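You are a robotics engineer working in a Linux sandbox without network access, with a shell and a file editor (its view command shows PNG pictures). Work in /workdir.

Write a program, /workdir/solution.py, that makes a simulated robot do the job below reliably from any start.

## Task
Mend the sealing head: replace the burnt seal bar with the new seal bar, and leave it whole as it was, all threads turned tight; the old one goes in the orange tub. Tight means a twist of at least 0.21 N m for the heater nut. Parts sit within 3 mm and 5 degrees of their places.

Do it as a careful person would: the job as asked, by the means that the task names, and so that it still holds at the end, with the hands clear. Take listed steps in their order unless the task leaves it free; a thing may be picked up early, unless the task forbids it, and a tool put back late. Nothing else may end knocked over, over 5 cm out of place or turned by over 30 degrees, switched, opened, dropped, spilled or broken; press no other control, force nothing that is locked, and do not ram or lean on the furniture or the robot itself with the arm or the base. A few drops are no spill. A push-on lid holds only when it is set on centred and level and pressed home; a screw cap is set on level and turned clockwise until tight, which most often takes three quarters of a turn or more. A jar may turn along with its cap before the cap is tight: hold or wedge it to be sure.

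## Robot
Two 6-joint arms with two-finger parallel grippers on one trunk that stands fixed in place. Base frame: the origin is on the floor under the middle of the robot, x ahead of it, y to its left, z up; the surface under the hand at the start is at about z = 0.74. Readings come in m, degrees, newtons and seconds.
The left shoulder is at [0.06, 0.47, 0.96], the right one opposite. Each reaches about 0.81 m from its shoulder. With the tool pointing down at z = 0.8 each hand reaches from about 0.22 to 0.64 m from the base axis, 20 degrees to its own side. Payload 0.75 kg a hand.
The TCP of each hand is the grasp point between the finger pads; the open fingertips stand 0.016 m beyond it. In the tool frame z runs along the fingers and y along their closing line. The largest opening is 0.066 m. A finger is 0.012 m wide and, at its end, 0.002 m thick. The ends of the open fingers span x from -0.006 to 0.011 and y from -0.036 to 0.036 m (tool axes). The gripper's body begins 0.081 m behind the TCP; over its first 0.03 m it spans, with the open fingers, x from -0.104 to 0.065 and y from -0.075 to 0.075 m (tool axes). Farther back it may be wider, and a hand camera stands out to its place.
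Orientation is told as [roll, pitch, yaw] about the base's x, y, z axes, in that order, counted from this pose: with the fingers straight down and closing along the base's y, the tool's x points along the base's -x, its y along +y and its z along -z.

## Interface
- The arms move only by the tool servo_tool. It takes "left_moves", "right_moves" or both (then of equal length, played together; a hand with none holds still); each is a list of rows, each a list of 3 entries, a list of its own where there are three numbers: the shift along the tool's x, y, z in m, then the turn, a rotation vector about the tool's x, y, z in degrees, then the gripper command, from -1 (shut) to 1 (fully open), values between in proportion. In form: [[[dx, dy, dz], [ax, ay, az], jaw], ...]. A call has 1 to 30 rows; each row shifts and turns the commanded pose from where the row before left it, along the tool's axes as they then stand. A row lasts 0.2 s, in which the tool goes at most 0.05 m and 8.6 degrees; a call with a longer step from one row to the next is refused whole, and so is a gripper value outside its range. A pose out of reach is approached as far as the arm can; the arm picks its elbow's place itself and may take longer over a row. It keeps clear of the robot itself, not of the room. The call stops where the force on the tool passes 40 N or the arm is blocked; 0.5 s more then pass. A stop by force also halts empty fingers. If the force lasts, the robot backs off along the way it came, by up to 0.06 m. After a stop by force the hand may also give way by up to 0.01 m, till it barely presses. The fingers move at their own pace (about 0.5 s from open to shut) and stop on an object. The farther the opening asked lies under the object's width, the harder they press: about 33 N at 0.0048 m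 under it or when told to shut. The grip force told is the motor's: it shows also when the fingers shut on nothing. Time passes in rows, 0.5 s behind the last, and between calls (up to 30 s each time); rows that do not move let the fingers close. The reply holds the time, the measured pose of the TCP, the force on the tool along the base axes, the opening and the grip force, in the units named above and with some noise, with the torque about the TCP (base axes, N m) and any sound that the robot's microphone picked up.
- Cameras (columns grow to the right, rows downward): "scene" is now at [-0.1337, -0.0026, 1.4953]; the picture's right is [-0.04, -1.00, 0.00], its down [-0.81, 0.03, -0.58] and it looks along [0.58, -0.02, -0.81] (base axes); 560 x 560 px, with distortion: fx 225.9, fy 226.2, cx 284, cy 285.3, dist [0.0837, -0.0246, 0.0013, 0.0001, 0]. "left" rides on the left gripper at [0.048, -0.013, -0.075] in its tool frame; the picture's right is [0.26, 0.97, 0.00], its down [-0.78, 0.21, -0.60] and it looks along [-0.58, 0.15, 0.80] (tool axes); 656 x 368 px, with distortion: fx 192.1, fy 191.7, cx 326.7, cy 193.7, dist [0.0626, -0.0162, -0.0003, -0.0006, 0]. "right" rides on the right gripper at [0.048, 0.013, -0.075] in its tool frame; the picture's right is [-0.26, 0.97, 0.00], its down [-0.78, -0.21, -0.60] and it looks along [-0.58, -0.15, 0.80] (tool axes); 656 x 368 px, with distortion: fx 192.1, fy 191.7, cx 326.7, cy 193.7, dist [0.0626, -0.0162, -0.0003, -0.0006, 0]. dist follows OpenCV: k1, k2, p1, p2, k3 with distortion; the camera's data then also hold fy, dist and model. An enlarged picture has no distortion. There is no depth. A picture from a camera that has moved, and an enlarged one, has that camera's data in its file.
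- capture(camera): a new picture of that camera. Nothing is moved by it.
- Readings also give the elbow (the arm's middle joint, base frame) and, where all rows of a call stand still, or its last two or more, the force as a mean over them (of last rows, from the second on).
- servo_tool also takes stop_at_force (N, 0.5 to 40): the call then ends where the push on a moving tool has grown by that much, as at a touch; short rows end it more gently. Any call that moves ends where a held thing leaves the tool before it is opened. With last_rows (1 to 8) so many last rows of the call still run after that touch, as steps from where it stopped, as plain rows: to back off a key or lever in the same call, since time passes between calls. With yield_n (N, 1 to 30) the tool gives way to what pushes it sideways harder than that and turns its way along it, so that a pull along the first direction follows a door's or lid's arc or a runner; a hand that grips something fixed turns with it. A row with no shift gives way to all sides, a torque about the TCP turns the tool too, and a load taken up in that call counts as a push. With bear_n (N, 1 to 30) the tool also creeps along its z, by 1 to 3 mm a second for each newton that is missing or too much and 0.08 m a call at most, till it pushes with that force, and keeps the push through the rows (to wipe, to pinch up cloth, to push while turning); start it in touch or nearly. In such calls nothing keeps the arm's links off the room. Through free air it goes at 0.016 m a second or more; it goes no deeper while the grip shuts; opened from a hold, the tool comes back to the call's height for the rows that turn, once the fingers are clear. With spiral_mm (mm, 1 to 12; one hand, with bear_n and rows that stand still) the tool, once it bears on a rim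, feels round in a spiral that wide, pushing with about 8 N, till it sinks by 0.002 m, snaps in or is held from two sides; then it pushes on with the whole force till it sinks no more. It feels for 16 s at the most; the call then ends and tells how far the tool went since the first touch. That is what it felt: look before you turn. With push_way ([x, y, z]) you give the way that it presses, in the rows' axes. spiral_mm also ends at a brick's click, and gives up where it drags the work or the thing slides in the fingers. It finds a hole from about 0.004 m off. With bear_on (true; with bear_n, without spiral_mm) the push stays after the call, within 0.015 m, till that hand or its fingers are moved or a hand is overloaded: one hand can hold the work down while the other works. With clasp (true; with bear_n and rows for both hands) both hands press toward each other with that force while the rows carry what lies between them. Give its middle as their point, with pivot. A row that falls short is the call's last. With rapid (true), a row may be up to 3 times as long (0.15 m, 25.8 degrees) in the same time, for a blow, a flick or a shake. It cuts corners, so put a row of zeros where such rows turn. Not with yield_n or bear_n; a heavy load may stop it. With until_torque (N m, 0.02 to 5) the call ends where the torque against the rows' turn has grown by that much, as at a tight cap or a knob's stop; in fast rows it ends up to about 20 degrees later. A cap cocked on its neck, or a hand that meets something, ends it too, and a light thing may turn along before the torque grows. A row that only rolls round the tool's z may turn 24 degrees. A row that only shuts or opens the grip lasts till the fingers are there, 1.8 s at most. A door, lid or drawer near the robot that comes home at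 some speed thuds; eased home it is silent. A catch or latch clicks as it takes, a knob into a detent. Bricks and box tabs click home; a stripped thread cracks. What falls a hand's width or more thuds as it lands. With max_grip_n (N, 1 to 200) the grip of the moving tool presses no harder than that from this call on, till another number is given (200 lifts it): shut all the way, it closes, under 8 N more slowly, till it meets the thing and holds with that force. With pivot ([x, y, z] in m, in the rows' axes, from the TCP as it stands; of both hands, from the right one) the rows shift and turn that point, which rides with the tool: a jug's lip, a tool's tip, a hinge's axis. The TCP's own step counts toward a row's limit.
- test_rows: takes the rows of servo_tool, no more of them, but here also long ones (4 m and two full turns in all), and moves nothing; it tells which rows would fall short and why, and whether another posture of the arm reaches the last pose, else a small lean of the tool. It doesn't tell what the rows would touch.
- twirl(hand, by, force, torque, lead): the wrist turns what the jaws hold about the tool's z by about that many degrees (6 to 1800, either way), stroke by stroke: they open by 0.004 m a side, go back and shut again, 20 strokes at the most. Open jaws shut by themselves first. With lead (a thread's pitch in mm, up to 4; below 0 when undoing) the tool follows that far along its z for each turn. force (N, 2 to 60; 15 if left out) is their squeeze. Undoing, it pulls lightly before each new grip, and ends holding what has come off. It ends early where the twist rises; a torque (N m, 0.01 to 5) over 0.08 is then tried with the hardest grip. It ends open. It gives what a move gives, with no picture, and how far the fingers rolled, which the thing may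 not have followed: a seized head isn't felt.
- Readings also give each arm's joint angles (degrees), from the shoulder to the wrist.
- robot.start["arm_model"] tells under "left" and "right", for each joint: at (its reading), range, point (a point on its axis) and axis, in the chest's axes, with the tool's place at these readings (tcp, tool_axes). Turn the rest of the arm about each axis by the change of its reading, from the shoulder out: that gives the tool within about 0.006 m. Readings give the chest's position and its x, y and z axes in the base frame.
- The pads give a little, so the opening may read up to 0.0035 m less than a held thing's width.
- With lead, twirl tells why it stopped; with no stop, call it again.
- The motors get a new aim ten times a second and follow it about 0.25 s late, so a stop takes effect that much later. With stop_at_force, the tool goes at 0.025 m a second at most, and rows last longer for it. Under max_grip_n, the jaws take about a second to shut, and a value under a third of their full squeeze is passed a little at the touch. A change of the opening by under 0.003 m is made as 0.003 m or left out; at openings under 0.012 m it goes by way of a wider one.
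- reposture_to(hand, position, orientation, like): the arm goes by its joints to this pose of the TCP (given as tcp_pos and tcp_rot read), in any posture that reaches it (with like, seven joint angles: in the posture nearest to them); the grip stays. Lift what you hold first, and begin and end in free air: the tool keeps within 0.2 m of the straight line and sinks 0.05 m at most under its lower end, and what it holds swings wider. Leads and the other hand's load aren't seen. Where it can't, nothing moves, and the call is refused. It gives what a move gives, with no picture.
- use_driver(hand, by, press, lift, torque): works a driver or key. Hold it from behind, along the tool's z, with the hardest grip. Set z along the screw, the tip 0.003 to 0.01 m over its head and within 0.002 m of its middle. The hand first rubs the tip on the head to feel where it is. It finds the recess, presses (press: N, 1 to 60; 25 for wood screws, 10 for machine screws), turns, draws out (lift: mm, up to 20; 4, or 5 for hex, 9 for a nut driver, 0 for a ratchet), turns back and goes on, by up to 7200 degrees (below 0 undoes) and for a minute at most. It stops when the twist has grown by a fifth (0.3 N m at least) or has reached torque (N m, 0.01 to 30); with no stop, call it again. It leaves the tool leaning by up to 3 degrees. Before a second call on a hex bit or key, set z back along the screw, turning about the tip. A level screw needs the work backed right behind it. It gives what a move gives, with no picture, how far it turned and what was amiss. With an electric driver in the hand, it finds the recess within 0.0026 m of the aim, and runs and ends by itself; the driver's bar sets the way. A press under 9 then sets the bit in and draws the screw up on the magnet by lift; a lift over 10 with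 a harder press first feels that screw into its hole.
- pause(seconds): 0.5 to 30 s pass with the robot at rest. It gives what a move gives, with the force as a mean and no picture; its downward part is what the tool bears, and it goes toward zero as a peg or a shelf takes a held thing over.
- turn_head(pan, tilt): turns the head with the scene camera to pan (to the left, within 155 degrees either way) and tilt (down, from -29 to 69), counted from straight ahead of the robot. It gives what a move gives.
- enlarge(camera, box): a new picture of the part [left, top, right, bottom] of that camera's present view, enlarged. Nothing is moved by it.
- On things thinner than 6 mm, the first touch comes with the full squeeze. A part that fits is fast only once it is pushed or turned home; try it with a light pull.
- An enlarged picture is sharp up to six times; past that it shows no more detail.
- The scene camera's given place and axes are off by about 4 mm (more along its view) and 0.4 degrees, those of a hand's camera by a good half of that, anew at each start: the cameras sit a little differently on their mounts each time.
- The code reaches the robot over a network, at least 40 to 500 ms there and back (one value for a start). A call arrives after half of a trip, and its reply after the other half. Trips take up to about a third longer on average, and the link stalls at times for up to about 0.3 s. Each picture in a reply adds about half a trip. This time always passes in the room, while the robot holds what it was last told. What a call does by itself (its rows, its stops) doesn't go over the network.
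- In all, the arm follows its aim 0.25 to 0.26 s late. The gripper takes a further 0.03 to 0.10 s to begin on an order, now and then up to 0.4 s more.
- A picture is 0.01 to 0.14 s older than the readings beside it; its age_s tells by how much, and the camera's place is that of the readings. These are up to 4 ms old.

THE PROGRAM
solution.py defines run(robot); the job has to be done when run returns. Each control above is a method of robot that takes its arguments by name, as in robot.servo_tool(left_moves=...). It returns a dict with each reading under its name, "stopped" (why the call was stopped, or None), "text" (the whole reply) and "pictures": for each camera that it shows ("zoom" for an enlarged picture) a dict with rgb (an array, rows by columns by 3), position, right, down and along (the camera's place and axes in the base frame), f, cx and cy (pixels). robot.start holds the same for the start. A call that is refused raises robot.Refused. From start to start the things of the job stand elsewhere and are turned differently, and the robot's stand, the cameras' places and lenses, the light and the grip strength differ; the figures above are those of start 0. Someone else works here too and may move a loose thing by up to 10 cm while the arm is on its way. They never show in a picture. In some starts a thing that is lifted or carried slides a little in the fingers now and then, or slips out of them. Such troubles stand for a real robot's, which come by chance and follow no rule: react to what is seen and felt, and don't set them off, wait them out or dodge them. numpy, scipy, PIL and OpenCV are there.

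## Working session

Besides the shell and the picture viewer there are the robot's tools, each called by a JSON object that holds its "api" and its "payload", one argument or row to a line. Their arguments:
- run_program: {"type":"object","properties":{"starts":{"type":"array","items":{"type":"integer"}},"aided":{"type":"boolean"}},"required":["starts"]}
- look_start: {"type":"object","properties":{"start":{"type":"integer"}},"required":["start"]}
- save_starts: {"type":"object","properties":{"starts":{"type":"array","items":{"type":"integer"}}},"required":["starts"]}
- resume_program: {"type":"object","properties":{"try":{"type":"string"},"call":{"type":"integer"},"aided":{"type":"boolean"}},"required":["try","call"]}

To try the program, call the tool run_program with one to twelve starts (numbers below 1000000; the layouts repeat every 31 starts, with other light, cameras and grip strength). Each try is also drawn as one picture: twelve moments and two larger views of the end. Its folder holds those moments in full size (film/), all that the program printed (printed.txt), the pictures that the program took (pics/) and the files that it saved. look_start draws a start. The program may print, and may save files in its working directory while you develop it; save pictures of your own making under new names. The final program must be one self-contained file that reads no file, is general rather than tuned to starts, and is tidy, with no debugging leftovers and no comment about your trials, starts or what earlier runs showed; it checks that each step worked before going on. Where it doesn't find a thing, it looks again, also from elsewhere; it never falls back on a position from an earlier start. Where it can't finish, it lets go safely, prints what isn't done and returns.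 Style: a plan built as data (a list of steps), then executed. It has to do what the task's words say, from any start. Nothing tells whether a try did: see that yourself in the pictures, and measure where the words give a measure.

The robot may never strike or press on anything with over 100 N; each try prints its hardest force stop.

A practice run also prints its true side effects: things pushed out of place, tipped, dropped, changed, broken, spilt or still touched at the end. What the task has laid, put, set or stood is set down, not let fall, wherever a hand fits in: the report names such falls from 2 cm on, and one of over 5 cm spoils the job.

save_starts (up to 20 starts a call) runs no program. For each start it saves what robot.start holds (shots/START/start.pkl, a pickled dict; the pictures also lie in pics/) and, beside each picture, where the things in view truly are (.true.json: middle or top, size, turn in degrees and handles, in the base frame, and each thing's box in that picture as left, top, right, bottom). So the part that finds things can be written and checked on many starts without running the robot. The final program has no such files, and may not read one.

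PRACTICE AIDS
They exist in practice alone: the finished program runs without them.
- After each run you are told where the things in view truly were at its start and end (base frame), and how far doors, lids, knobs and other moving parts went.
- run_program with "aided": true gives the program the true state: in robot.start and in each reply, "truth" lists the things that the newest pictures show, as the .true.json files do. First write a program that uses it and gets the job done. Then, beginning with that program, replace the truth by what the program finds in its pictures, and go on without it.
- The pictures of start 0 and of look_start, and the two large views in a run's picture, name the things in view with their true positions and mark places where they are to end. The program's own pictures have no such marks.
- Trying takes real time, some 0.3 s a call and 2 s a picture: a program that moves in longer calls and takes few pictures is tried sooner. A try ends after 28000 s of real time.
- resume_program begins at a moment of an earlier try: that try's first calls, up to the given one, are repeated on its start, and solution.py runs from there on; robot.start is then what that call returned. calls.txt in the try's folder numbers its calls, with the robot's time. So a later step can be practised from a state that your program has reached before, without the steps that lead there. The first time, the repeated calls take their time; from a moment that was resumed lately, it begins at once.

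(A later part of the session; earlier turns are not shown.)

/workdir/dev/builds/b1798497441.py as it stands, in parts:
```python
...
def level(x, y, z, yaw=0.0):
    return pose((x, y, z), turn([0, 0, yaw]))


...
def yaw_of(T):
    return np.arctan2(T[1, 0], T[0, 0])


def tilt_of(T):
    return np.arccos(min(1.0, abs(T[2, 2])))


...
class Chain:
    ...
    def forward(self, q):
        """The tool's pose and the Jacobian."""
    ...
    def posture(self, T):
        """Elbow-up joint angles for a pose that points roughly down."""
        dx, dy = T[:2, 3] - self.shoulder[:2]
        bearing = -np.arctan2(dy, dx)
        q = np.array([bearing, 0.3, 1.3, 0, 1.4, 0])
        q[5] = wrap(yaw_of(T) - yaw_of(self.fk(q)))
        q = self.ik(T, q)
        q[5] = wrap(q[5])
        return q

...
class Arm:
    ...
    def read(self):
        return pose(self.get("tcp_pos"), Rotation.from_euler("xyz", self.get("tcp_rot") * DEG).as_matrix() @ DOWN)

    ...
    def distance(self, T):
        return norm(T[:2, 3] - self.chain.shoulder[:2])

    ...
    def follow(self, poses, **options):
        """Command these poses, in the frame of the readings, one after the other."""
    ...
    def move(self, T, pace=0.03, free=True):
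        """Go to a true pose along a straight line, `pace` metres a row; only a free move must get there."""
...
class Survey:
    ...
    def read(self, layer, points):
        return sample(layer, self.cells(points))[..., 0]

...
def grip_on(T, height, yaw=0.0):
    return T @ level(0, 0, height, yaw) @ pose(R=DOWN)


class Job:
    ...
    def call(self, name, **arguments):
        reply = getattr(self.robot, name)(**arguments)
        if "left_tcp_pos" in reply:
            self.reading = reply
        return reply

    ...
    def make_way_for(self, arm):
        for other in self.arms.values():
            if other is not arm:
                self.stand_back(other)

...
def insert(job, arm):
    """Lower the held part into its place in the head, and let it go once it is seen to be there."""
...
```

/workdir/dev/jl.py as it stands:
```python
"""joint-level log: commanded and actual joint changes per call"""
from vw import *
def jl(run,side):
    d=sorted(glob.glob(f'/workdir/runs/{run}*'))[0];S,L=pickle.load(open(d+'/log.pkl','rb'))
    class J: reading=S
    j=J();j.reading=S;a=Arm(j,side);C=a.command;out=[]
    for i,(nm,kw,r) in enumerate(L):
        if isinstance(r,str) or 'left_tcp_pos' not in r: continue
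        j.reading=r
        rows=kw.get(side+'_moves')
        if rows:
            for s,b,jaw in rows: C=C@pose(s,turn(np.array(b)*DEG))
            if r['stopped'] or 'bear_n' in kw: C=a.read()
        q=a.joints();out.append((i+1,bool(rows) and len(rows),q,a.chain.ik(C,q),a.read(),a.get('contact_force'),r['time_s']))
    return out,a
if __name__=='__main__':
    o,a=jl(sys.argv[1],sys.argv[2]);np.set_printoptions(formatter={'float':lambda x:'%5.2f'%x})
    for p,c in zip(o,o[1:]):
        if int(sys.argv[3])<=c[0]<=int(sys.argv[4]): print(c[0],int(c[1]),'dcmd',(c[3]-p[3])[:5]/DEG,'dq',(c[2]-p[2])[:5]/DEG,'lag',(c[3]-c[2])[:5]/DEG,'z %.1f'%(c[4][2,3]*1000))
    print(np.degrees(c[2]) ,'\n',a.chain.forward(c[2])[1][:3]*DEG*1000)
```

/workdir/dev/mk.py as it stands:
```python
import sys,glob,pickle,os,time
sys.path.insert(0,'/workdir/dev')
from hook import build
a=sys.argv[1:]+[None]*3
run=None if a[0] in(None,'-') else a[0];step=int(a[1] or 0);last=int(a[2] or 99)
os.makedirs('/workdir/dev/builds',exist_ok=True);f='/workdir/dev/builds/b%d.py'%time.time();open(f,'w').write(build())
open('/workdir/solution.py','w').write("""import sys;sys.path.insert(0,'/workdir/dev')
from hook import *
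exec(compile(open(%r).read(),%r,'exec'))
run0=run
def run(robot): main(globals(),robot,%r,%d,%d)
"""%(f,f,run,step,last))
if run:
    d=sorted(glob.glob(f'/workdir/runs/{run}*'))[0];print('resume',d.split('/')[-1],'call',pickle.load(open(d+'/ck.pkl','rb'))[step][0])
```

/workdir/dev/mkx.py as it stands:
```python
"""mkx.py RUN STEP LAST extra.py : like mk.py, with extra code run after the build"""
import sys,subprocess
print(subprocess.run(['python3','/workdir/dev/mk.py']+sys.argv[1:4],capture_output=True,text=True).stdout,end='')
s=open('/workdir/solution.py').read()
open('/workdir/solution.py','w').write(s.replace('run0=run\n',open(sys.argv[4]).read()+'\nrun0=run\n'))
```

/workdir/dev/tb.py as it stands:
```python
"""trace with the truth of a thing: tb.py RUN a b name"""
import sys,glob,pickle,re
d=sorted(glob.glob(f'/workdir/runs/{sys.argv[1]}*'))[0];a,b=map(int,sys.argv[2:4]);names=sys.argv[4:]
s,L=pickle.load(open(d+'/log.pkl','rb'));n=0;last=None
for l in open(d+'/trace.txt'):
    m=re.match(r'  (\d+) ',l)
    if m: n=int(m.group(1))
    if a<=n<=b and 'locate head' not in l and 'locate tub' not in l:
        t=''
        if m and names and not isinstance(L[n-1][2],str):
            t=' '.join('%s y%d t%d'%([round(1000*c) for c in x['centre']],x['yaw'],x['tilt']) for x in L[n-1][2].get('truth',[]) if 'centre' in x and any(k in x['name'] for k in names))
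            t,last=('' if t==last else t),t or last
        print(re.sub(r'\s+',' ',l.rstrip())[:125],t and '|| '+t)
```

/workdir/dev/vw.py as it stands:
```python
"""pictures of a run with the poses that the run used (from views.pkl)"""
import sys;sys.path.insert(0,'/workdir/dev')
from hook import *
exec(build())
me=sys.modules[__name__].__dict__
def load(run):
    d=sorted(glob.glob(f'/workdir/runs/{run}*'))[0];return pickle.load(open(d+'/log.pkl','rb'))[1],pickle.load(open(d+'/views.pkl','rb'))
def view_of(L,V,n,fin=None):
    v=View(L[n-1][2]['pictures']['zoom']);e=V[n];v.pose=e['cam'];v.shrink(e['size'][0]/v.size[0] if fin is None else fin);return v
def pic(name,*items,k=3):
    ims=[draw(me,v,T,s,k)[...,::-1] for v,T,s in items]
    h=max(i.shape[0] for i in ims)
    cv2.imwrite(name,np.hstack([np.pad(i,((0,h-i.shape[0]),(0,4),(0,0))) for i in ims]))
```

```bash
cd /workdir; grep "^X" runs/034_start16/trace.txt | tr -s ' ' | sed 's/array//g' | cut -c1-330
```

```text
X [0. 1.5] [3.5 4.2 5.8] p4 [4. 4.2 5.6] p9 [4. 4.2 5.6] seen [ 5. 5.1 8. 2.9 -0.4 -0.3] (([5.1, 5.2, 7. ]), 3) wig [ 1.9 10.3 1.6] seen [ 0.2 10.3 3.2 4.1 0.4 -0.1] (([-0.1, 10.3, 3. ]), 5)
X [ 0. -1.5] [-0.2 -0.6 0.3] wig [-0.5 0.3 -1.2] seen [-1. 0.7 0.6 0.4 0.3 0. ] (([-0.9, 0.5, -0. ]), 0)
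X [2. 0.] [ 2.5 -0.8 3.1] p4 [ 1.9 -0.7 1.7] p9 [ 1.9 -0.7 1.5] seen [ 1.2 -0.5 3. 0.3 -2.3 0.1] (([ 0.9, -0.5, 2. ]), 3) wig [-0.7 0.6 -0.7] seen [-0.8 0.8 0.3 0.3 -0.1 0.3] (([ 0., 0., -0.]), 0)
X [-2. 0.] [-1.8 -0.5 2.3] wig [-2.2 0.4 -2. ] seen [-0.7 0.8 0.3 0.2 -0. 0.2] (([-0.4, 1.4, -0. ]), 0)
X [1.5 1.5] [4.7 2.4 6.1] p4 [4.9 2.5 6.2] p9 [4.9 2.5 5.8] seen [ 4.7 2.6 6.6 0.6 0.1 -0. ] (([5. , 2.9, 6. ]), 1) wig [ 0.4 10. 2. ] seen [ 0.2 10. 3.3 1.2 0.3 0.2] (([ 1.3, 10.7, 3. ]), 2)
X [-1.5 -1.5] [-2.2 -2.5 2.1] wig [-4. -0.4 -3. ] seen [-0.6 0.8 0.2 -0.1 -0.1 0.2] (([-0.9, 0.5, -0. ]), 0)
X [0. 2.5] [-2.8 1.4 3.1] p4 [-2.9 1.5 3. ] p9 [-2.9 1.5 2.8] seen [-2.9 1.3 3.5 0.2 0.4 -0.5] (([-2.6, 1.4, 3. ]), 0) wig [-3.6 0.3 -0.2] seen [-1.5 0.5 1.2 0.1 -0.9 -0.1] (([-0.9, 0.5, -0. ]), 1)
X [ 0. -2.5] [-1.4 -2.3 3.4] wig [-4.5 -0.3 0.4] seen [-1.6 0.7 2.5 -0.7 0. 0.4] (([-0.9, 0.5, 1. ]), 1)
X [-3. 1.] [-2.3 0.6 3.6] p4 [-1.7 0.6 2.6] p9 [-2.4 0.6 1.6] seen [-0.4 0.2 1.9 1. -0.7 -0.2] (([-0.4, 1.4, 2. ]), 6) wig [-0.5 -0.6 1.8] seen [-1.6 -0.6 2.8 1. 0.7 0. ] (([-0.9, 0.5, 2. ]), 5)
X [ 3. -1.] [ 7.4 -2. 5.7] wig [ 2.2 -0.9 2. ] seen [ 2.6 -0.6 5.6 -0.3 -3. 0.3] (([ 2.2, -0.1, 5. ]), 4)
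```

```bash
cd /workdir/dev; cat > /tmp/z.py <<'E'
import sys;sys.path.insert(0,'/workdir/dev')
from jl import *
np.set_printoptions(formatter={'float':lambda x:'%5.2f'%x})
o,a=jl('034_start16','left');L,V=load('034_start16')
for c in o:
    if 305<c[0]<345 or c[0]>396:
        r=L[c[0]-1][2];w=np.r_[r['left_contact_force'],r['left_wrist_torque']];J=a.chain.forward(c[2])[1]
        print(c[0],int(c[1]),'lag',(c[3]-c[2])/DEG,'w',w,'tau',-J.T@w)
E
python3 /tmp/z.py
```

```text
308 5 lag [-0.01  0.56 -0.23  0.06  0.37  0.11] w [ 2.20 -2.40  5.90  0.35  0.19 -0.05] tau [ 0.36  3.35  2.23  0.08  0.23  0.03]
309 17 lag [ 0.08  1.81  0.32 -0.27  0.48  0.17] w [-0.40  1.70 16.90 -0.11 -0.06 -0.01] tau [ 0.25  9.03  4.24 -0.07 -0.25  0.02]
310 1 lag [ 0.06 -0.94 -0.65 -0.25  0.64  0.24] w [ 6.10 -10.10  0.30  0.26  0.28  0.03] tau [ 0.23  1.80  3.44 -0.14  1.99 -0.05]
313 7 lag [ 0.13 -2.63 -0.59 -0.18  0.55  0.23] w [ 0.20 -0.40 -6.70 -0.14 -0.05  0.02] tau [ 0.01 -3.43 -1.59  0.03  0.25 -0.01]
314 2 lag [ 0.13  0.50 -0.87  0.14  0.21 -0.16] w [-5.60 10.00 -1.00  0.08  0.01  0.00] tau [ 0.01 -2.41 -3.87  0.13 -2.36 -0.00]
317 6 lag [ 0.00  0.75  0.21  0.18 -0.04 -0.13] w [ 0.80  0.60  8.40  0.00 -0.04  0.00] tau [ 0.54  4.59  2.32  0.12  0.00  0.00]
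318 3 lag [ 0.07  1.91  0.41 -0.39  0.52  0.24] w [ 0.50 -1.70 14.80 -0.14  0.14  0.01] tau [-0.20  8.42  4.69 -0.43  0.38 -0.01]
319 3 lag [ 0.02  3.94  1.51 -0.59  0.41  0.15] w [ 1.40 -6.90 31.50  0.17  0.11  0.00] tau [-1.17 18.12 10.61 -0.79  1.10 -0.01]
320 2 lag [ 0.02 -0.83 -0.45 -0.03  0.30  0.04] w [-2.80  6.00 -2.20 -0.03 -0.03 -0.02] tau [ 0.24 -2.26 -2.64  0.18 -1.27  0.02]
323 17 lag [ 0.14  1.65  0.45 -0.27  0.32  0.16] w [-2.00  1.50 15.10 -0.23 -0.11 -0.04] tau [-0.59  8.06  3.66 -0.32 -0.25  0.05]
324 1 lag [ 0.11 -0.98 -0.35 -0.25  0.45  0.31] w [ 0.80 -1.90 -3.30  0.02 -0.07 -0.05] tau [-0.18 -1.42 -0.24  0.06  0.43  0.05]
327 7 lag [ 0.14 -2.62 -0.59 -0.18  0.47  0.07] w [ 0.80 -2.90 -6.60 -0.16 -0.08  0.00] tau [-0.39 -2.96 -0.77 -0.10  0.78  0.01]
328 2 lag [ 0.10  0.12  0.54  0.06 -0.03  0.09] w [ 0.80 -2.10  0.00  0.15  0.02 -0.06] tau [-0.24  0.21  0.55 -0.00  0.30  0.05]
331 4 lag [ 0.06  0.56  0.26 -0.37  0.02  0.30] w [ 2.50 -2.60 10.90  0.32  0.29 -0.03] tau [ 0.47  6.08  3.68 -0.05  0.26  0.01]
332 17 lag [ 0.08  1.48  0.46 -0.19  0.82  0.00] w [ 3.60 -6.10 13.40  0.12 -0.08 -0.01] tau [ 0.07  8.43  5.86 -0.04  1.33  0.01]
333 1 lag [ 0.05 -1.24 -0.01 -0.14  0.25  0.21] w [ 1.70 -3.20 -2.10  0.10  0.16  0.01] tau [-0.04 -0.68  0.41 -0.11  0.56 -0.02]
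336 7 lag [ 0.08 -2.54 -0.92 -0.08  0.88  0.09] w [ 1.60 -2.60 -7.00 -0.11 -0.09 -0.02] tau [ 0.05 -3.18 -0.86  0.10  0.76  0.03]
337 2 lag [-0.06  0.29 -0.96 -0.07  0.62 -0.10] w [-4.90  8.60 -0.10  0.17  0.07  0.00] tau [-0.04 -1.84 -3.29  0.10 -2.16 -0.01]
340 4 lag [-0.02  0.79 -0.52 -0.26  0.13 -0.08] w [-3.80  4.50  9.30  0.36  0.20  0.00] tau [-0.60  3.71  0.36 -0.24 -1.57 -0.02]
341 3 lag [ 0.03  1.88  0.46 -0.33  0.59  0.06] w [ 2.70 -8.10 17.90  0.16  0.11  0.03] tau [-0.87 11.00  7.41 -0.57  1.48 -0.04]
342 3 lag [-0.06  3.96  1.16 -0.40  0.91 -0.09] w [ 4.80 -13.50 31.10  0.18 -0.01 -0.02] tau [-1.37 19.22 12.95 -0.73  2.70  0.01]
343 2 lag [ 0.10 -1.08 -0.46 -0.32  0.64  0.22] w [ 3.20 -10.40  1.30  0.31  0.18  0.03] tau [-1.25  2.12  3.33 -0.53  1.75 -0.05]
397 3 lag [-0.19  0.58 -1.34  0.23  0.53 -0.17] w [-5.00  8.00 -0.60  0.16  0.05  0.00] tau [-0.25 -2.05 -3.42  0.03 -2.05 -0.01]
400 5 lag [-0.20  0.81 -0.74  0.03  0.69  0.04] w [-6.80 10.70  6.20 -0.07 -0.01 -0.08] tau [-0.48  1.21 -2.39 -0.07 -2.43  0.08]
401 17 lag [ 0.00  0.00  0.00  0.00  0.00  0.00] w [-0.50  2.20  3.10  0.05 -0.13  0.04] tau [ 0.38  1.30  0.15  0.20 -0.39 -0.04]
402 1 lag [-0.05 -0.94 -0.14 -0.06 -0.04 -0.09] w [-3.00  4.20 -3.90 -0.13 -0.14 -0.02] tau [-0.33 -2.81 -2.57  0.05 -0.85  0.03]
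405 7 lag [ 0.03 -2.14 -0.51 -0.08  0.28  0.01] w [ 1.10 -0.50 -6.70 -0.11 -0.08  0.01] tau [ 0.39 -3.31 -1.42  0.21  0.33 -0.00]
```

```bash
cd /workdir; grep -n "stop \|trouble" runs/030_start28/trace.txt | grep -v sound | cut -c1-170; n=$(grep "  stop " runs/030_start28/trace.txt | head -1 | awk '{print $2}'); python3 dev/tb.py 030_start28 $((n-12)) $((n+12)) "carrier" | grep -v sound | cut -c1-170; echo; python3 dev/tb.py 030_start16 11 30 carrier | cut -c1-170
```

```text
18:  stop 20 stopped in row 6 (right hand): the force on the tool passed its limit at 40 N (the readings are from after the stop); the commanded pose is now the measured 
20:  stop 21 stopped in row 17 (right hand): the arm was blocked; the commanded pose is now the measured one
22:  stop 22 stopped in row 14 (right hand): the arm was blocked; the commanded pose is now the measured one
24:  stop 23 stopped in row 15 (right hand): the arm was blocked; the commanded pose is now the measured one
390:  stop 271 stopped in row 1 (right hand): the force on the tool passed its limit at 48 N (the readings are from after the stop); the commanded pose is now the measure
394:  trouble: the burnt bar is not between the fingers
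 8 r mv [ 511. -125. 893.] e [-1.1 -1.4 0.8 -0.3 0.2 -0.3] F [-8. -7. -1.] w 0.039 || [517, -125, 778] y-128 t0
 9 see head 0.70 [ 6.5 11.8 -0.2] [ 1.7 -1.9 3.2] 
 10 r mv [ 519. -120. 844.] e [ 0.5 -0.1 1.7 -0.5 -0.1 0.1] F [0. 0. 3.] w 0.039 
 11 see head 0.68 [ 0.1 -0.2 0.3] [ 0. -0.2 0. ] 
 12 r mv [ 521. -118. 805.] e [ 0.7 0.6 0.4 -0.1 -0.3 0.4] F [1. 1. 2.] w 0.039 
 17 r st [ 519. -118. 805.] e [-0.9 0.4 -0.1 -0.2 0.5 0.1] F [ 0. 1. -5.] w 0.039 
 stop 20 stopped in row 6 (right hand): the force on the tool passed its limit at 40 N (the readings are from after the stop) 
 stop 21 stopped in row 17 (right hand): the arm was blocked; the commanded pose is now the measured one 
 stop 22 stopped in row 14 (right hand): the arm was blocked; the commanded pose is now the measured one 
 stop 23 stopped in row 15 (right hand): the arm was blocked; the commanded pose is now the measured one 
 28 r mv [335. 22. 861.] e [-0.2 0.2 4.4 0.4 -0.3 0.3] F [ 0. -0. -4.] w 0.0404 || [343, 9, 778] y-149 t0
 29 see head 0.57 [-4.6 -5.2 0.5] [-0.1 -0.1 0.2] 
undo the left nut 
 [step 3 call 29 t 58.4] 
 30 r mv [335. 24. 872.] e [-0.4 0.4 2.4 0.1 -0.1 0.1] F [ 2. 2. -4.] w 0.0404 
 31 r mv [ 277. -436. 947.] e [-2.6 4.4 -2.9 0.8 -0.1 0.3] F [ 6. 0. -1.] w 0.0404 
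 32 l mv [391. 45. 896.] e [-0.3 2.2 1.9 0.1 0.4 0. ] F [-7. 9. -1.] w 0.038 

 11 see head 0.68 [-0.2 0.2 0.3] [-0.1 -0. 0.1] || [446, 45, 778] y-59 t0
 12 l mv [452. 45. 805.] e [ 0.6 -1.8 0.5 -0.3 -0.3 0. ] F [-4. 5. 1.] w 0.0391 
 18 l st [451. 45. 807.] e [ 0.1 -1. 1.9 -0.2 0.5 0.1] F [ 1. -0. -4.] w 0.0391 
 stop 23 stopped in row 3 (left hand): the held thing left the tool; the commanded pose is now the measured one 
 27 l mv [341. 7. 875.] e [-2.6 -0.5 6.7 -0.9 -0.3 0. ] F [ 0. 0. -4.] w 0.0099 || [325, -9, 778] y-58 t0
 28 see head 0.56 [ 5.1 -15.1 1.5] [ 0. -0.2 0.9] 
undo the left nut 
 [step 3 call 28 t 52.0] 
 29 l mv [300. 39. 896.] e [-2.9 0.4 1.4 -0.2 -0.1 0.1] F [ 5. -8. -0.] w 0.0381 
 30 see head 0.70 [ 0.9 -0.5 0.1] [-0.2 -0. 0.1] 
```

```bash
cd /workdir; cat > dev/yaw.py <<'E'
"""head pose (truth) at each step's start"""
import sys,glob,pickle
for run in sys.argv[1:]:
    d=sorted(glob.glob(f'/workdir/runs/{run}*'))[0];S,L=pickle.load(open(d+'/log.pkl','rb'));C=pickle.load(open(d+'/ck.pkl','rb'));o=[];last=None
    for k in sorted(C)+[99]:
        n=C[k][0] if k in C else len(L)
        h=[t for nm,kw,r in L[:n] if not isinstance(r,str) for t in r.get('truth',[]) if t['name']=='head carrier' and 'centre' in t]
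        if h:
            s='%d,%d,%d'%(h[-1]['centre'][0]*1000,h[-1]['centre'][1]*1000,h[-1]['yaw'])
            if s!=last: o.append('[%d]%s'%(k,s))
            last=s
    print(run,' '.join(o))
E
python3 dev/yaw.py 030_start28 028_start17 030_start2 030_start10; python3 dev/tb.py 030_start27 255 266 burnt | cut -c1-170; python3 dev/tb.py 030_start29 110 120 nut | cut -c1-170
```

```text
030_start28 [1]517,-125,-128 [3]343,9,-149 [6]342,7,-148 [12]342,8,-148 [13]342,6,-147 [19]342,5,-147 [99]517,-126,-147
028_start17 [1]349,-87,-57 [3]328,-4,-57 [4]328,-3,-58 [5]327,-1,-58 [6]327,-2,-59 [13]325,-4,-61 [15]326,-3,-62 [17]325,-4,-63 [99]357,-89,-64
030_start2 [1]503,131,-20 [3]346,0,-20 [4]345,3,-22 [6]345,2,-23 [7]345,2,-22 [8]346,2,-23 [9]346,3,-23 [13]344,0,-25 [15]344,1,-25 [99]344,2,-26
030_start10 [1]483,60,-90 [3]343,-3,-91 [4]343,-2,-91 [8]343,-3,-91 [13]342,-3,-91 [99]395,-14,-128
 257 r mv [369. 4. 892.] e [ 0.5 -2.5 2.1 -0.2 -0. -0.3] F [ -9. -12. -2.] w 0.0333 || [380, 10, 772] y-74 t0
 258 see head 0.61 [ 2.4 15.7 -0.9] [-0.9 -0.2 1. ] 
 259 r mv [393. 11. 841.] e [ 4.6 0.3 1. -0.1 -0.2 -0.6] F [ -9. -13. 1.] w 0.0333 
 260 see head 0.69 [ 0.7 -0.6 1.1] [ 0.7 -0.1 -0.2] 
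 261 r mv [387. 13. 790.] e [ 1.7 3.7 4. 0.7 -0.4 0. ] F [4. 3. 2.] w 0.0333 
 262 r st [385. 9. 785.] e [-0.1 -0.6 -0.6 -0.4 0. -0.1] F [1. 2. 3.] w 0.0333 
 264 r mv! [385. 8. 797.] e [-1.1 0.6 -4.9 -0.2 0.5 -0. ] F [ 5. 7. -6.] w 0.0235 || [378, 9, 784] y-74 t1
 stop 265 stopped in row 1 (right hand): the held thing left the tool; the commanded pose is now the measured one 
 265 r mv [386. 9. 802.] e [ 0.8 1. -56.8 0.4 -0.3 -0. ] F [-1. -4. -0.] w 0.0 || [378, 9, 773] y-74 t8
 trouble: the right arm was stopped on its way 
 110 see head 0.69 [2.6 3. 0.1] [ 0.3 -0.2 -0.1] || [446, 62, 816] y-134 t0 [346, 21, 809] y-158 t0
 111 l mv [444. 62. 859.] e [ 0.6 0.9 2.1 0. -0.2 -0. ] F [ 2. -2. 3.] w 0.0381 
 112 see head 0.71 [ 0.3 -0.2 0.3] [ 0.1 -0.3 0. ] 
 113 l mv [444. 61. 827.] e [-0.1 -0.7 0.3 0. -0.2 -0. ] F [ 2. -2. 3.] w 0.0381 
 113 l st [444. 61. 827.] e [-0.1 -0.7 0.3 0. -0.2 -0. ] F [ 2. -2. 3.] w 0.0381 
 115 l mv! [444. 62. 843.] e [-0.5 -0.7 0.4 -0.3 0.3 0.1] F [ 1. -1. -5.] w 0.0282 || [446, 60, 832] y-135 t0 [346, 21, 809] y-158 t0
 stop 116 stopped in row 3 (left hand): the held thing left the tool; the commanded pose is now the measured one 
 116 l mv [444. 61. 852.] e [ 0.3 -0.5 -3.2 -0.1 -0.2 0. ] F [ 6. -7. 1.] w 0.0 || [446, 62, 816] y-135 t0 [346, 21, 809] y-158 t0
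 trouble: the left arm was stopped on its way 
 119 l mv [445. 60. 887.] e [ 0.9 -1.4 17.5 -0.9 -0.8 -0. ] F [-1. 0. -4.] w 0.0099 
 120 l mv [281. 441. 954.] e [ 1.2 1.4 3.7 -0.9 -0.3 -0. ] F [ 7. -1. 0.] w 0.0099 
```

```bash
cd /workdir; python3 dev/tb.py 030_start28 262 290 burnt | grep -v sound | cut -c1-170; cat > /tmp/z.py <<'E'
import sys;sys.path.insert(0,'/workdir/dev')
from jl import *
np.set_printoptions(formatter={'float':lambda x:'%5.1f'%x})
for run,side,lo,hi in (('030_start28','right',18,27),('030_start16','left',19,26),('030_start2','left',15,23),('030_start28','right',754,764)):
  o,a=jl(run,side);L,V=load(run);print(run)
  for c in o:
    if lo<=c[0]<=hi:
        r=L[c[0]-1][2]
        print(c[0],int(c[1]),'p',c[4][:3,3]*1000,'yaw %.0f'%(yaw_of(c[4])/DEG),'tilt %.0f'%(tilt_of(c[4])/DEG),'lag',(c[3]-c[2])/DEG,'F',c[5],'w',r[side+'_grip_width'])
E
python3 /tmp/z.py
```

```text
 265 r mv [338. 11. 890.] e [-4.3 -1.5 0.4 -0.3 0.3 -0.2] F [ -6. -10. -2.] w 0.0335 || [342, 7, 772] y-148 t0
 266 see head 0.68 [0.6 0.4 0.5] [-0.1 -0.4 -0.3] 
 267 r mv [340. 16. 841.] e [-4.2 3.2 1.2 -0.3 -0.2 0.2] F [1. 1. 2.] w 0.0335 
 268 see head 0.65 [-0.4 -0.4 0.3] [-0. 0. 0.1] 
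 269 r mv [340. 18. 798.] e [-4.3 4.9 12. 0.1 -0.4 -0. ] F [-3. -2. 21.] w 0.034 || [342, 8, 772] y-148 t0
 stop 271 stopped in row 1 (right hand): the force on the tool passed its limit at 48 N (the readings are from after the stop 
 271 r st [341. 18. 798.] e [-4.1 4.5 12.1 0.7 -0. -0.1] F [-1. -2. 2.] w 0.0337 
 trouble: the burnt bar is not between the fingers 
 275 r mv [340. 21. 870.] e [ 0.7 1.2 -0.3 0.3 -0.2 0.1] F [ 0. 1. -4.] w 0.01 || [343, 7, 772] y-148 t0
 276 r mv [ 278. -436. 944.] e [-2.2 3.9 -6.5 1.1 0.4 1.4] F [ 5. 1. -1.] w 0.01 
 280 r mv [344. 15. 889.] e [-1.1 1.6 -0.5 0.4 0. -0.4] F [ -6. -10. -1.] w 0.033 
 281 see head 0.74 [ 0.2 0.4 -0. ] [ 0. -0.1 -0.1] 
 282 r mv [345. 18. 839.] e [ 0.3 4.7 -1. 0.9 -0.6 -0.2] F [0. 1. 3.] w 0.033 
 283 see head 0.75 [ 0.2 -0.2 0.2] [ 0. -0. 0.] 
 284 r mv [342. 15. 786.] e [-2.6 2.1 -0.5 0.4 -0.3 -0.1] F [0. 1. 2.] w 0.033 
 289 r st [344. 13. 786.] e [-0.5 -0.2 -0.3 -0.3 0.2 0.1] F [ -5. -10. 1.] w 0.033 
030_start28
18 1 p [519.3 -125.8 805.7] yaw -124 tilt 1 lag [ -0.1  -3.3   0.7  -0.2  -0.6   0.1] F [  3.5   2.3  -4.4] w 0.0295
19 2 p [512.0 -130.7 810.4] yaw -124 tilt 2 lag [ -0.0  -4.9  -0.7  -0.2  -0.5   0.1] F [-13.9 -11.0 -29.8] w 0.0295
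20 26 p [506.3 -126.8 807.2] yaw -126 tilt 3 lag [  0.0   0.0   0.0   0.0   0.0   0.0] F [ -9.0  -7.1  -4.8] w 0.0295
21 25 p [478.2 -111.7 806.8] yaw -131 tilt 5 lag [  0.0   0.0   0.0   0.0   0.0   0.0] F [  3.7   2.6  -0.1] w 0.0296
22 22 p [470.4 -107.9 806.6] yaw -136 tilt 7 lag [  0.0   0.0   0.0   0.0   0.0   0.0] F [  1.9   2.6   0.3] w 0.0301
23 21 p [457.9 -101.5 806.7] yaw -143 tilt 9 lag [  0.0   0.0   0.0   0.0   0.0   0.0] F [  6.7   7.3   5.5] w 0.0305
24 19 p [378.2 -22.5 808.8] yaw -146 tilt 11 lag [ -3.1   0.4  -0.6  -2.4  -0.2   0.2] F [  3.5 -21.7  -1.3] w 0.0306
25 5 p [342.7   9.2 808.7] yaw -145 tilt 11 lag [ -2.3   0.2  -0.2  -2.0  -0.5   0.5] F [  2.4 -19.1  -3.1] w 0.0304
26 1 p [342.9   9.2 808.4] yaw -145 tilt 11 lag [  0.0  -1.6   1.0  -0.2  -0.7   0.1] F [  5.5  10.5  -2.9] w 0.0304
27 1 p [342.8   9.2 808.5] yaw -145 tilt 11 lag [  0.0  -1.5   0.9  -0.2  -0.6   0.1] F [  4.7   9.5  -1.3] w 0.0404
030_start16
19 1 p [446.6  48.1 814.5] yaw 122 tilt 5 lag [  0.1  -3.0   0.5   0.1  -0.5  -0.1] F [  1.6  -1.0  -1.9] w 0.0296
20 2 p [443.0  52.0 819.0] yaw 122 tilt 4 lag [  0.1  -4.5  -1.0   0.0   0.7   0.1] F [ -2.4   2.9  -5.4] w 0.0299
21 15 p [368.2  22.2 822.5] yaw 125 tilt 2 lag [  3.0  -5.3   0.7   1.8  -0.3   0.1] F [ 24.7 -10.6 -10.1] w 0.0214
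22 5 p [324.5  -3.9 824.0] yaw 124 tilt 2 lag [  1.6  -4.0  -1.4   1.0   0.3  -0.0] F [  1.8  10.8 -21.9] w 0.0218
23 3 p [326.7 -13.0 841.2] yaw 122 tilt 4 lag [  0.0   0.0   0.0   0.0   0.0   0.0] F [  3.6  -6.2   1.3] w 0.0
24 3 p [337.0   5.4 827.3] yaw 122 tilt 3 lag [ -0.2  -1.5   0.1   0.1   0.0  -0.2] F [  6.3 -10.9  -2.0] w 0.0
25 1 p [336.4   7.1 824.3] yaw 122 tilt 3 lag [  0.0  -1.5   0.1   0.0  -0.0   0.0] F [  6.2 -11.3  -2.4] w 0.0
26 1 p [339.3   9.1 824.7] yaw 123 tilt 3 lag [  0.3  -1.5   0.0   0.2  -0.1   0.1] F [  6.8  -8.2  -2.4] w 0.0099
030_start2
15 1 p [504.0 126.6 806.7] yaw 161 tilt 2 lag [  0.2  -2.7   0.3  -0.4  -0.4   0.4] F [ -3.1   2.7  -3.2] w 0.039
16 1 p [503.7 127.4 804.3] yaw 161 tilt 2 lag [  0.2  -2.7   1.0  -0.5  -0.8   0.5] F [ 10.9  -8.4  -1.6] w 0.039
17 1 p [503.7 127.7 804.3] yaw 161 tilt 2 lag [  0.2  -2.6   0.8  -0.3  -0.6   0.5] F [  4.9  -2.6  -1.0] w 0.0295
18 2 p [495.4 134.0 805.0] yaw 162 tilt 4 lag [  0.1  -4.5  -1.0  -0.3  -0.1   0.1] F [-12.4   9.8 -23.6] w 0.0296
19 26 p [343.7  14.7 807.5] yaw 162 tilt 5 lag [  0.5  -4.4  -1.1   0.3  -0.1  -0.3] F [ -6.2  14.3 -30.3] w 0.0297
20 3 p [346.4  -8.1 820.5] yaw 162 tilt 5 lag [  0.5  -2.7  -1.4   0.2  -0.5   0.1] F [-11.4  23.5 -19.2] w 0.0216
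21 1 p [346.5  -8.0 820.5] yaw 162 tilt 5 lag [  0.1  -1.7   0.6  -0.1  -0.6   0.1] F [  4.7  -6.9   1.5] w 0.0215
22 1 p [346.5  -8.0 820.5] yaw 162 tilt 5 lag [  0.1  -1.7   0.6  -0.1  -0.6   0.1] F [  2.0  -1.5   0.5] w 0.0315
23 6 p [346.3 -12.7 870.0] yaw 162 tilt 5 lag [  0.1  -3.2   0.6  -0.1  -0.5  -0.2] F [ -1.7   1.6  -3.9] w 0.0315
030_start28
754 1 p [347.9   4.2 806.7] yaw -143 tilt 3 lag [  0.1   0.8  -0.4  -0.4  -0.3  -0.1] F [ -4.0  -6.9   1.6] w 0.0383
755 1 p [347.7   5.2 806.6] yaw -143 tilt 3 lag [  0.1   0.8  -0.3  -0.4   0.7   0.0] F [ -1.0  -2.3   0.6] w 0.0383
756 1 p [344.3   2.0 806.4] yaw -143 tilt 2 lag [  0.1   0.8  -0.4   0.0   0.2  -0.0] F [ -4.3  -7.3   0.4] w 0.0383
757 1 p [346.7   5.2 806.8] yaw -143 tilt 3 lag [  0.2   0.7  -0.1   0.2  -0.1   0.0] F [ -1.2  -1.2   1.8] w 0.0383
758 1 p [348.5   4.6 806.6] yaw -143 tilt 3 lag [  0.1   0.8  -0.3  -0.1   0.2   0.1] F [  1.6   1.3   6.9] w 0.0295
759 2 p [345.6  -0.9 806.8] yaw -143 tilt 3 lag [  0.0  -1.5  -1.4  -0.1   1.8   0.2] F [  2.9   5.0 -17.1] w 0.0296
760 28 p [503.0 -119.6 806.0] yaw -143 tilt 1 lag [  1.4  -0.8  -2.7   1.4   0.9   0.3] F [-19.0  -6.9 -16.9] w 0.0295
761 3 p [522.4 -124.8 805.9] yaw -143 tilt 1 lag [  1.4  -0.2  -3.8   1.4   1.2   0.6] F [-25.0 -10.1 -14.1] w 0.0295
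762 1 p [522.1 -125.3 806.0] yaw -143 tilt 1 lag [  0.0  -0.1  -0.9   0.1   0.6  -0.5] F [ 11.5   7.2   3.4] w 0.0295
763 1 p [521.1 -125.0 806.0] yaw -143 tilt 1 lag [  0.0   0.0  -1.1   0.3   0.6  -0.4] F [ -1.9  -0.3  -1.2] w 0.0395
764 7 p [519.7 -126.5 856.8] yaw -143 tilt 1 lag [  0.0  -0.8  -2.7   0.6   1.6  -0.3] F [ -0.8   0.6  -5.5] w 0.0395
```

View /workdir/runs/030_start28/film.png

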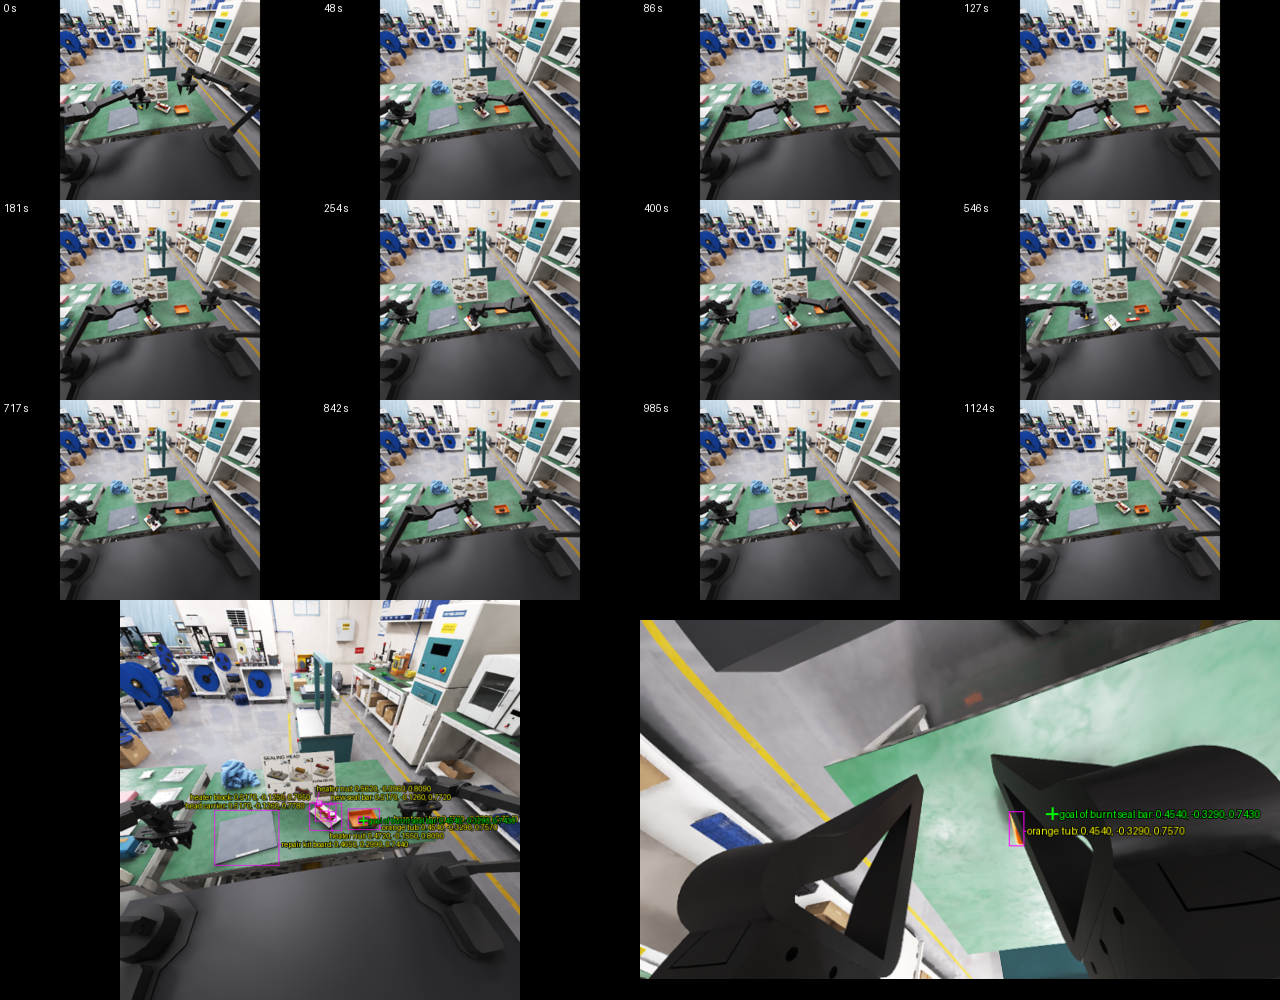

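```bash
cd /workdir; cat > /tmp/z.py <<'E'
import sys;sys.path.insert(0,'/workdir/dev')
from jl import *
np.set_printoptions(formatter={'float':lambda x:'%5.2f'%x})
o,a=jl('030_start28','right')
for p,c in zip(o,o[1:]):
    if 255<=c[0]<=269: print(c[0],int(c[1]),'dq',(c[2]-p[2])/DEG,'lag',(c[3]-c[2])/DEG)
C=pickle.load(open('/workdir/runs/030_start28/ck.pkl','rb'))
for k in (3,8,9,15): print(k,C[k][1]['arms']['right'][0]['lags'].ravel()/DEG)
for run in ['030_start%d'%k for k in (1,2,3,16,28,27)]:
  for side in('left','right'):
    o,a=jl(run,side);R=[[[] for _ in range(6)] for _ in range(2)]
    for p,c in zip(o,o[1:]):
        if c[1]>=3 and c[4][2,3]>.835:
            dq=c[2]-p[2]
            for j in range(6):
                if abs(dq[j])>.7*DEG: R[int(dq[j]<0)][j].append((c[3]-c[2])[j]/DEG-(a.LAG_PER_REACH[int(dq[j]<0),j]/DEG*(a.distance(c[4])-.55)))
    print(run[4:],side[0],'+',np.array([np.median(x) for x in R[0]]),'-',np.array([np.median(x) for x in R[1]]),'sd',np.array([1.5*np.median(np.abs(np.r_[x-np.median(x),y-np.median(y)])) for x,y in zip(*R)]))
E
python3 /tmp/z.py
```

```text
255 10 dq [-0.11 13.03  1.60  0.48 -14.14 -0.31] lag [-0.07  1.18 -0.27  0.18 -0.42 -0.23]
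256 1 dq [ 0.04  0.00 -0.07 -0.13 -0.14  0.14] lag [ 0.05 -0.29 -0.47 -0.05  0.73 -0.19]
257 1 dq [-0.01 -0.02  0.00 -0.01 -0.13  0.10] lag [ 0.05 -0.27 -0.47 -0.04  0.85 -0.29]
258 5 dq [ 0.15 -5.08 -0.19 -0.29  4.78  0.25] lag [-0.07 -1.33 -0.84  0.30  1.20 -0.58]
260 6 dq [ 0.39 -9.43 -3.24 -0.04 12.67  0.14] lag [-0.10 -1.18 -0.65  0.10  0.73 -0.60]
261 12 dq [35.77 -37.35 26.83 -0.28 11.36 -53.81] lag [-0.84 -0.75 -0.30  1.07  1.18 -1.88]
265 17 dq [-52.93 68.30 -84.07  1.00 16.27 -19.66] lag [-0.20  1.18 -1.69  0.06  1.02  0.12]
267 3 dq [-0.26  3.51  2.79  0.26 -6.31 -0.23] lag [ 0.26  0.69  0.03 -0.28 -0.02  0.23]
269 7 dq [-0.08  3.21  2.25 -0.05 -5.95 -0.19] lag [ 0.34  1.59  0.59 -0.55 -1.12  0.50]
3 [ 0.20  0.09  1.00 -0.05 -0.21  0.21 -0.10 -2.28  0.12 -0.25 -0.66 -0.20]
8 [ 0.18  0.64 -0.32 -0.08  1.02  0.25 -0.00 -2.10 -0.75 -0.27  0.60 -0.37]
9 [-0.05  0.78  0.30  1.45  0.50 -0.76 -0.04 -2.15 -0.53  0.99 -0.24 -1.35]
15 [-0.06  0.66  0.09 -0.05  0.18 -0.44 -0.08 -1.95 -0.48 -0.20 -0.08 -0.65]
start1 l + [ 0.23 -0.64  0.31 -0.04  0.72  0.30] - [-0.21 -3.22 -0.46 -0.10  0.29 -0.27] sd [ 0.26  0.33  0.43  0.18  0.53  0.33]
start1 r + [ 0.29 -0.25  0.01  0.43  0.92 -0.09] - [-0.18 -3.11 -1.13 -0.09  0.37 -0.90] sd [ 0.14  0.37  0.49  0.25  0.30  0.28]
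start2 l + [ 0.32 -0.58  0.50  0.28  0.27  0.16] - [-0.37 -3.12 -0.26 -0.01  0.14 -0.16] sd [ 0.14  0.14  0.46  0.12  0.66  0.28]
start2 r + [ 0.31 -0.72  0.07  0.12  0.91  0.29] - [-0.16 -3.35 -0.66  0.45  0.54 -0.26] sd [ 0.13  0.29  0.71  0.12  0.66  0.17]
start3 l + [ 0.03 -0.67 -0.13  0.28  1.20 -0.11] - [-0.58 -3.10 -0.85  0.10  0.84 -0.73] sd [ 0.20  0.33  0.42  0.19  0.30  0.36]
start3 r + [ 0.34 -0.34 -0.02 -0.02  0.85  0.33] - [-0.34 -3.32 -0.74  0.29  0.47 -0.45] sd [ 0.31  0.33  0.44  0.04  0.45  0.24]
start16 l + [ 0.34  0.73 -0.08 -0.02  0.66  0.75] - [ 0.30 -2.11 -0.82 -0.32  0.21 -0.15] sd [ 0.17  0.32  0.45  0.30  0.44  0.36]
start16 r + [ 0.22 -0.89  0.56  0.38  0.50 -0.06] - [-0.16 -3.49 -0.16  0.10  0.05 -0.75] sd [ 0.26  0.36  0.41  0.27  0.45  0.39]
start28 l + [ 0.19 -0.35  1.04 -0.60 -0.09  0.60] - [-0.26 -3.33  0.43 -0.77 -0.45  0.16] sd [ 0.09  0.38  0.59  0.12  0.61  0.24]
start28 r + [-0.18  0.88 -0.00  0.08  0.49  0.05] - [-0.15 -2.08 -0.65  1.11  0.38 -0.22] sd [ 0.21  0.33  0.44  0.22  0.58  0.47]
start27 l + [ 0.27 -0.26  0.38   nan  0.65  0.04] - [-0.35 -3.22 -0.47 -0.50 -0.27 -0.09] sd [ 0.15  0.18  0.54  0.37  0.34  0.18]
start27 r + [ 0.49 -0.46  0.13   nan  0.81  0.30] - [-0.13 -3.09 -0.88  0.45  0.08  0.07] sd [ 0.27  0.32  0.30  1.05  0.46  0.23]
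numpy/_core/fromnumeric.py:3860: RuntimeWarning: Mean of empty slice.
  return _methods._mean(a, axis=axis, dtype=dtype,
numpy/_core/_methods.py:144: RuntimeWarning: invalid value encountered in scalar divide
  ret = ret.dtype.type(ret / rcount)
```

```bash
cd /workdir; cat > dev/x_rep.py <<'E'
def bands(arm,T,tag):
    q0=arm.chain.posture(T);out=[]
    for s in (-1,1,-1,1):
        arm.follow([arm.chain.fk(q0+s*np.array([2,3,3,3,3,3])*DEG*k/4) for k in (-1,1,3,4)]+[arm.chain.fk(q0+s*np.array([2,3,3,3,3,3])*DEG)]);out.append(arm.lag()/DEG)
    out=np.array(out[1:]);print('X',tag,'centre',(out[0]+out[2])/4+out[1]/2,'half',(out[0]+out[2])/4-out[1]/2)
def exp(job):
    for arm in job.arms.values():
        sg=np.sign(arm.chain.shoulder[1]);A=grip_on(level(0.3,0.44*sg,TABLE),0.25);B=grip_on(level(.36,.08*sg,TABLE),.22,-1.5*sg)
        job.make_way_for(arm)
        for k in range(2):
            arm.move(A,.045);bands(arm,A,'A');arm.move(B,.045);bands(arm,B,'B')
            if k==0:
                arm.move(A,.045);t0=job.reading['time_s'];C=arm.command
                r=job.call('reposture_to',hand=arm.side,position=C[:3,3].tolist(),orientation=Rotation.from_matrix(C[:3,:3]@DOWN).as_euler('xyz',degrees=True).tolist(),like=arm.get('joint angles').tolist())
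                print('X rep',r['time_s']-t0,r['stopped'],arm.lag()/DEG,gap(arm.read(),C)[:3]*1000,r['text'][-200:].replace('\n','|'))
PLAN[0]=('exp',exp)
E
python3 dev/mkx.py - 0 0 dev/x_rep.py
```

```text
(no output)
```

{"api": "run_program", "payload": {
  "starts": [16],
  "aided": true
}}

```text
start 16: the program ran to its end; ended at 94 s after 46 calls; force stops 0; side effects: none; picture: runs/035_start16/film.png
truly, at the start (base frame, m): head carrier middle [0.446, 0.045, 0.778], turned -59.0 degrees; new seal bar middle [0.311, 0.196, 0.75], turned 144.0 degrees; heater block middle [0.446, 0.045, 0.795], turned -59.0 degrees; heater nut middle [0.418, 0.091, 0.809], turned -59.0 degrees; heater nut middle [0.474, -0.002, 0.809], turned -59.0 degrees; burnt seal bar middle [0.446, 0.045, 0.772], turned -59.0 degrees; orange tub top [0.394, -0.216, 0.743], turned -114.0 degrees; orange tub middle [0.394, -0.216, 0.757], turned -114.0 degrees; repair kit board middle [0.444, 0.446, 0.744], turned -82.0 degrees
truly, at the end (base frame, m): head carrier middle [0.446, 0.045, 0.778], turned -59.0 degrees; new seal bar middle [0.311, 0.196, 0.75], turned 144.0 degrees; heater block middle [0.446, 0.045, 0.795], turned -59.0 degrees; heater nut middle [0.418, 0.091, 0.809], turned -59.0 degrees; heater nut middle [0.474, -0.002, 0.809], turned -59.0 degrees; burnt seal bar middle [0.446, 0.045, 0.772], turned -59.0 degrees; orange tub top [0.394, -0.216, 0.743], turned -114.0 degrees; orange tub middle [0.394, -0.216, 0.757], turned -114.0 degrees; repair kit board middle [0.444, 0.446, 0.744], turned -82.0 degrees
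The sealing head is mended. [1:46]
calls 46 real 70
```

```bash
cd /workdir; grep "^X" runs/035_start16/trace.txt | tr -s ' ' | cut -c1-360
```

```text
X A centre [ 0.05 -0.77 -0.02 -0.26 0.13 0.07] half [0.18 0.85 0.28 0.09 0.28 0.24]
X B centre [-0.02 -1.38 0.18 -0.02 -0.05 -0.2 ] half [0.13 1.27 0.37 0.2 0.25 0.19]
X rep 1.1000000000000014 None [-0.04 -1.34 -0.08 0.02 0.35 -0.28] [ 1.56 -0.27 -5.99] .1, 0.0, 134.0, 0.1, 68.0, 7.3]|right_elbow: [0.0029, -0.4778, 1.26]|chest position: [-0.0, 0.0001, 0.9602]|chest axes: [[1.0, 0.0, 0.0], [0.0, 1.0, 0.0], [0.0, 0.0, 1.0]]|head pan, tilt: [-0.8, 54.4]
X A centre [-0.11 -0.49 -0.63 0.13 0.22 -0.1 ] half [0.1 0.53 0.57 0.17 0.18 0.15]
X B centre [ 0.06 -1.46 -0.4 -0.17 -0.05 0. ] half [0.16 1.19 0.42 0.18 0.29 0.19]
X A centre [ 0.01 -0.49 -0.25 0.21 0.16 -0.3 ] half [0.12 0.7 0.33 0.22 0.37 0.12]
X B centre [-0.01 -1.31 0.17 0.07 -0.22 -0.06] half [0.08 1.14 0.37 0.18 0.28 0.09]
X rep 1.0 None [-0.14 -0.91 -0.15 0.29 0.09 -0.23] [ 0.05 0.39 -4.54] , 0.0, 124.9, 0.5, 76.4, 7.1]|right_elbow: [0.0091, -0.4761, 1.2611]|chest position: [-0.0, 0.0001, 0.9602]|chest axes: [[1.0, 0.0, 0.0], [0.0, 1.0, 0.0], [0.0, 0.0, 1.0]]|head pan, tilt: [-0.8, 54.4]
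X A centre [-0.07 -0.58 -0.41 -0.01 0.14 -0.07] half [0.24 0.47 0.54 0.1 0.23 0.23]
X B centre [ 0.04 -1.27 -0.43 -0.17 -0.08 -0.13] half [0.07 1.14 0.2 0.26 0.42 0.23]
```

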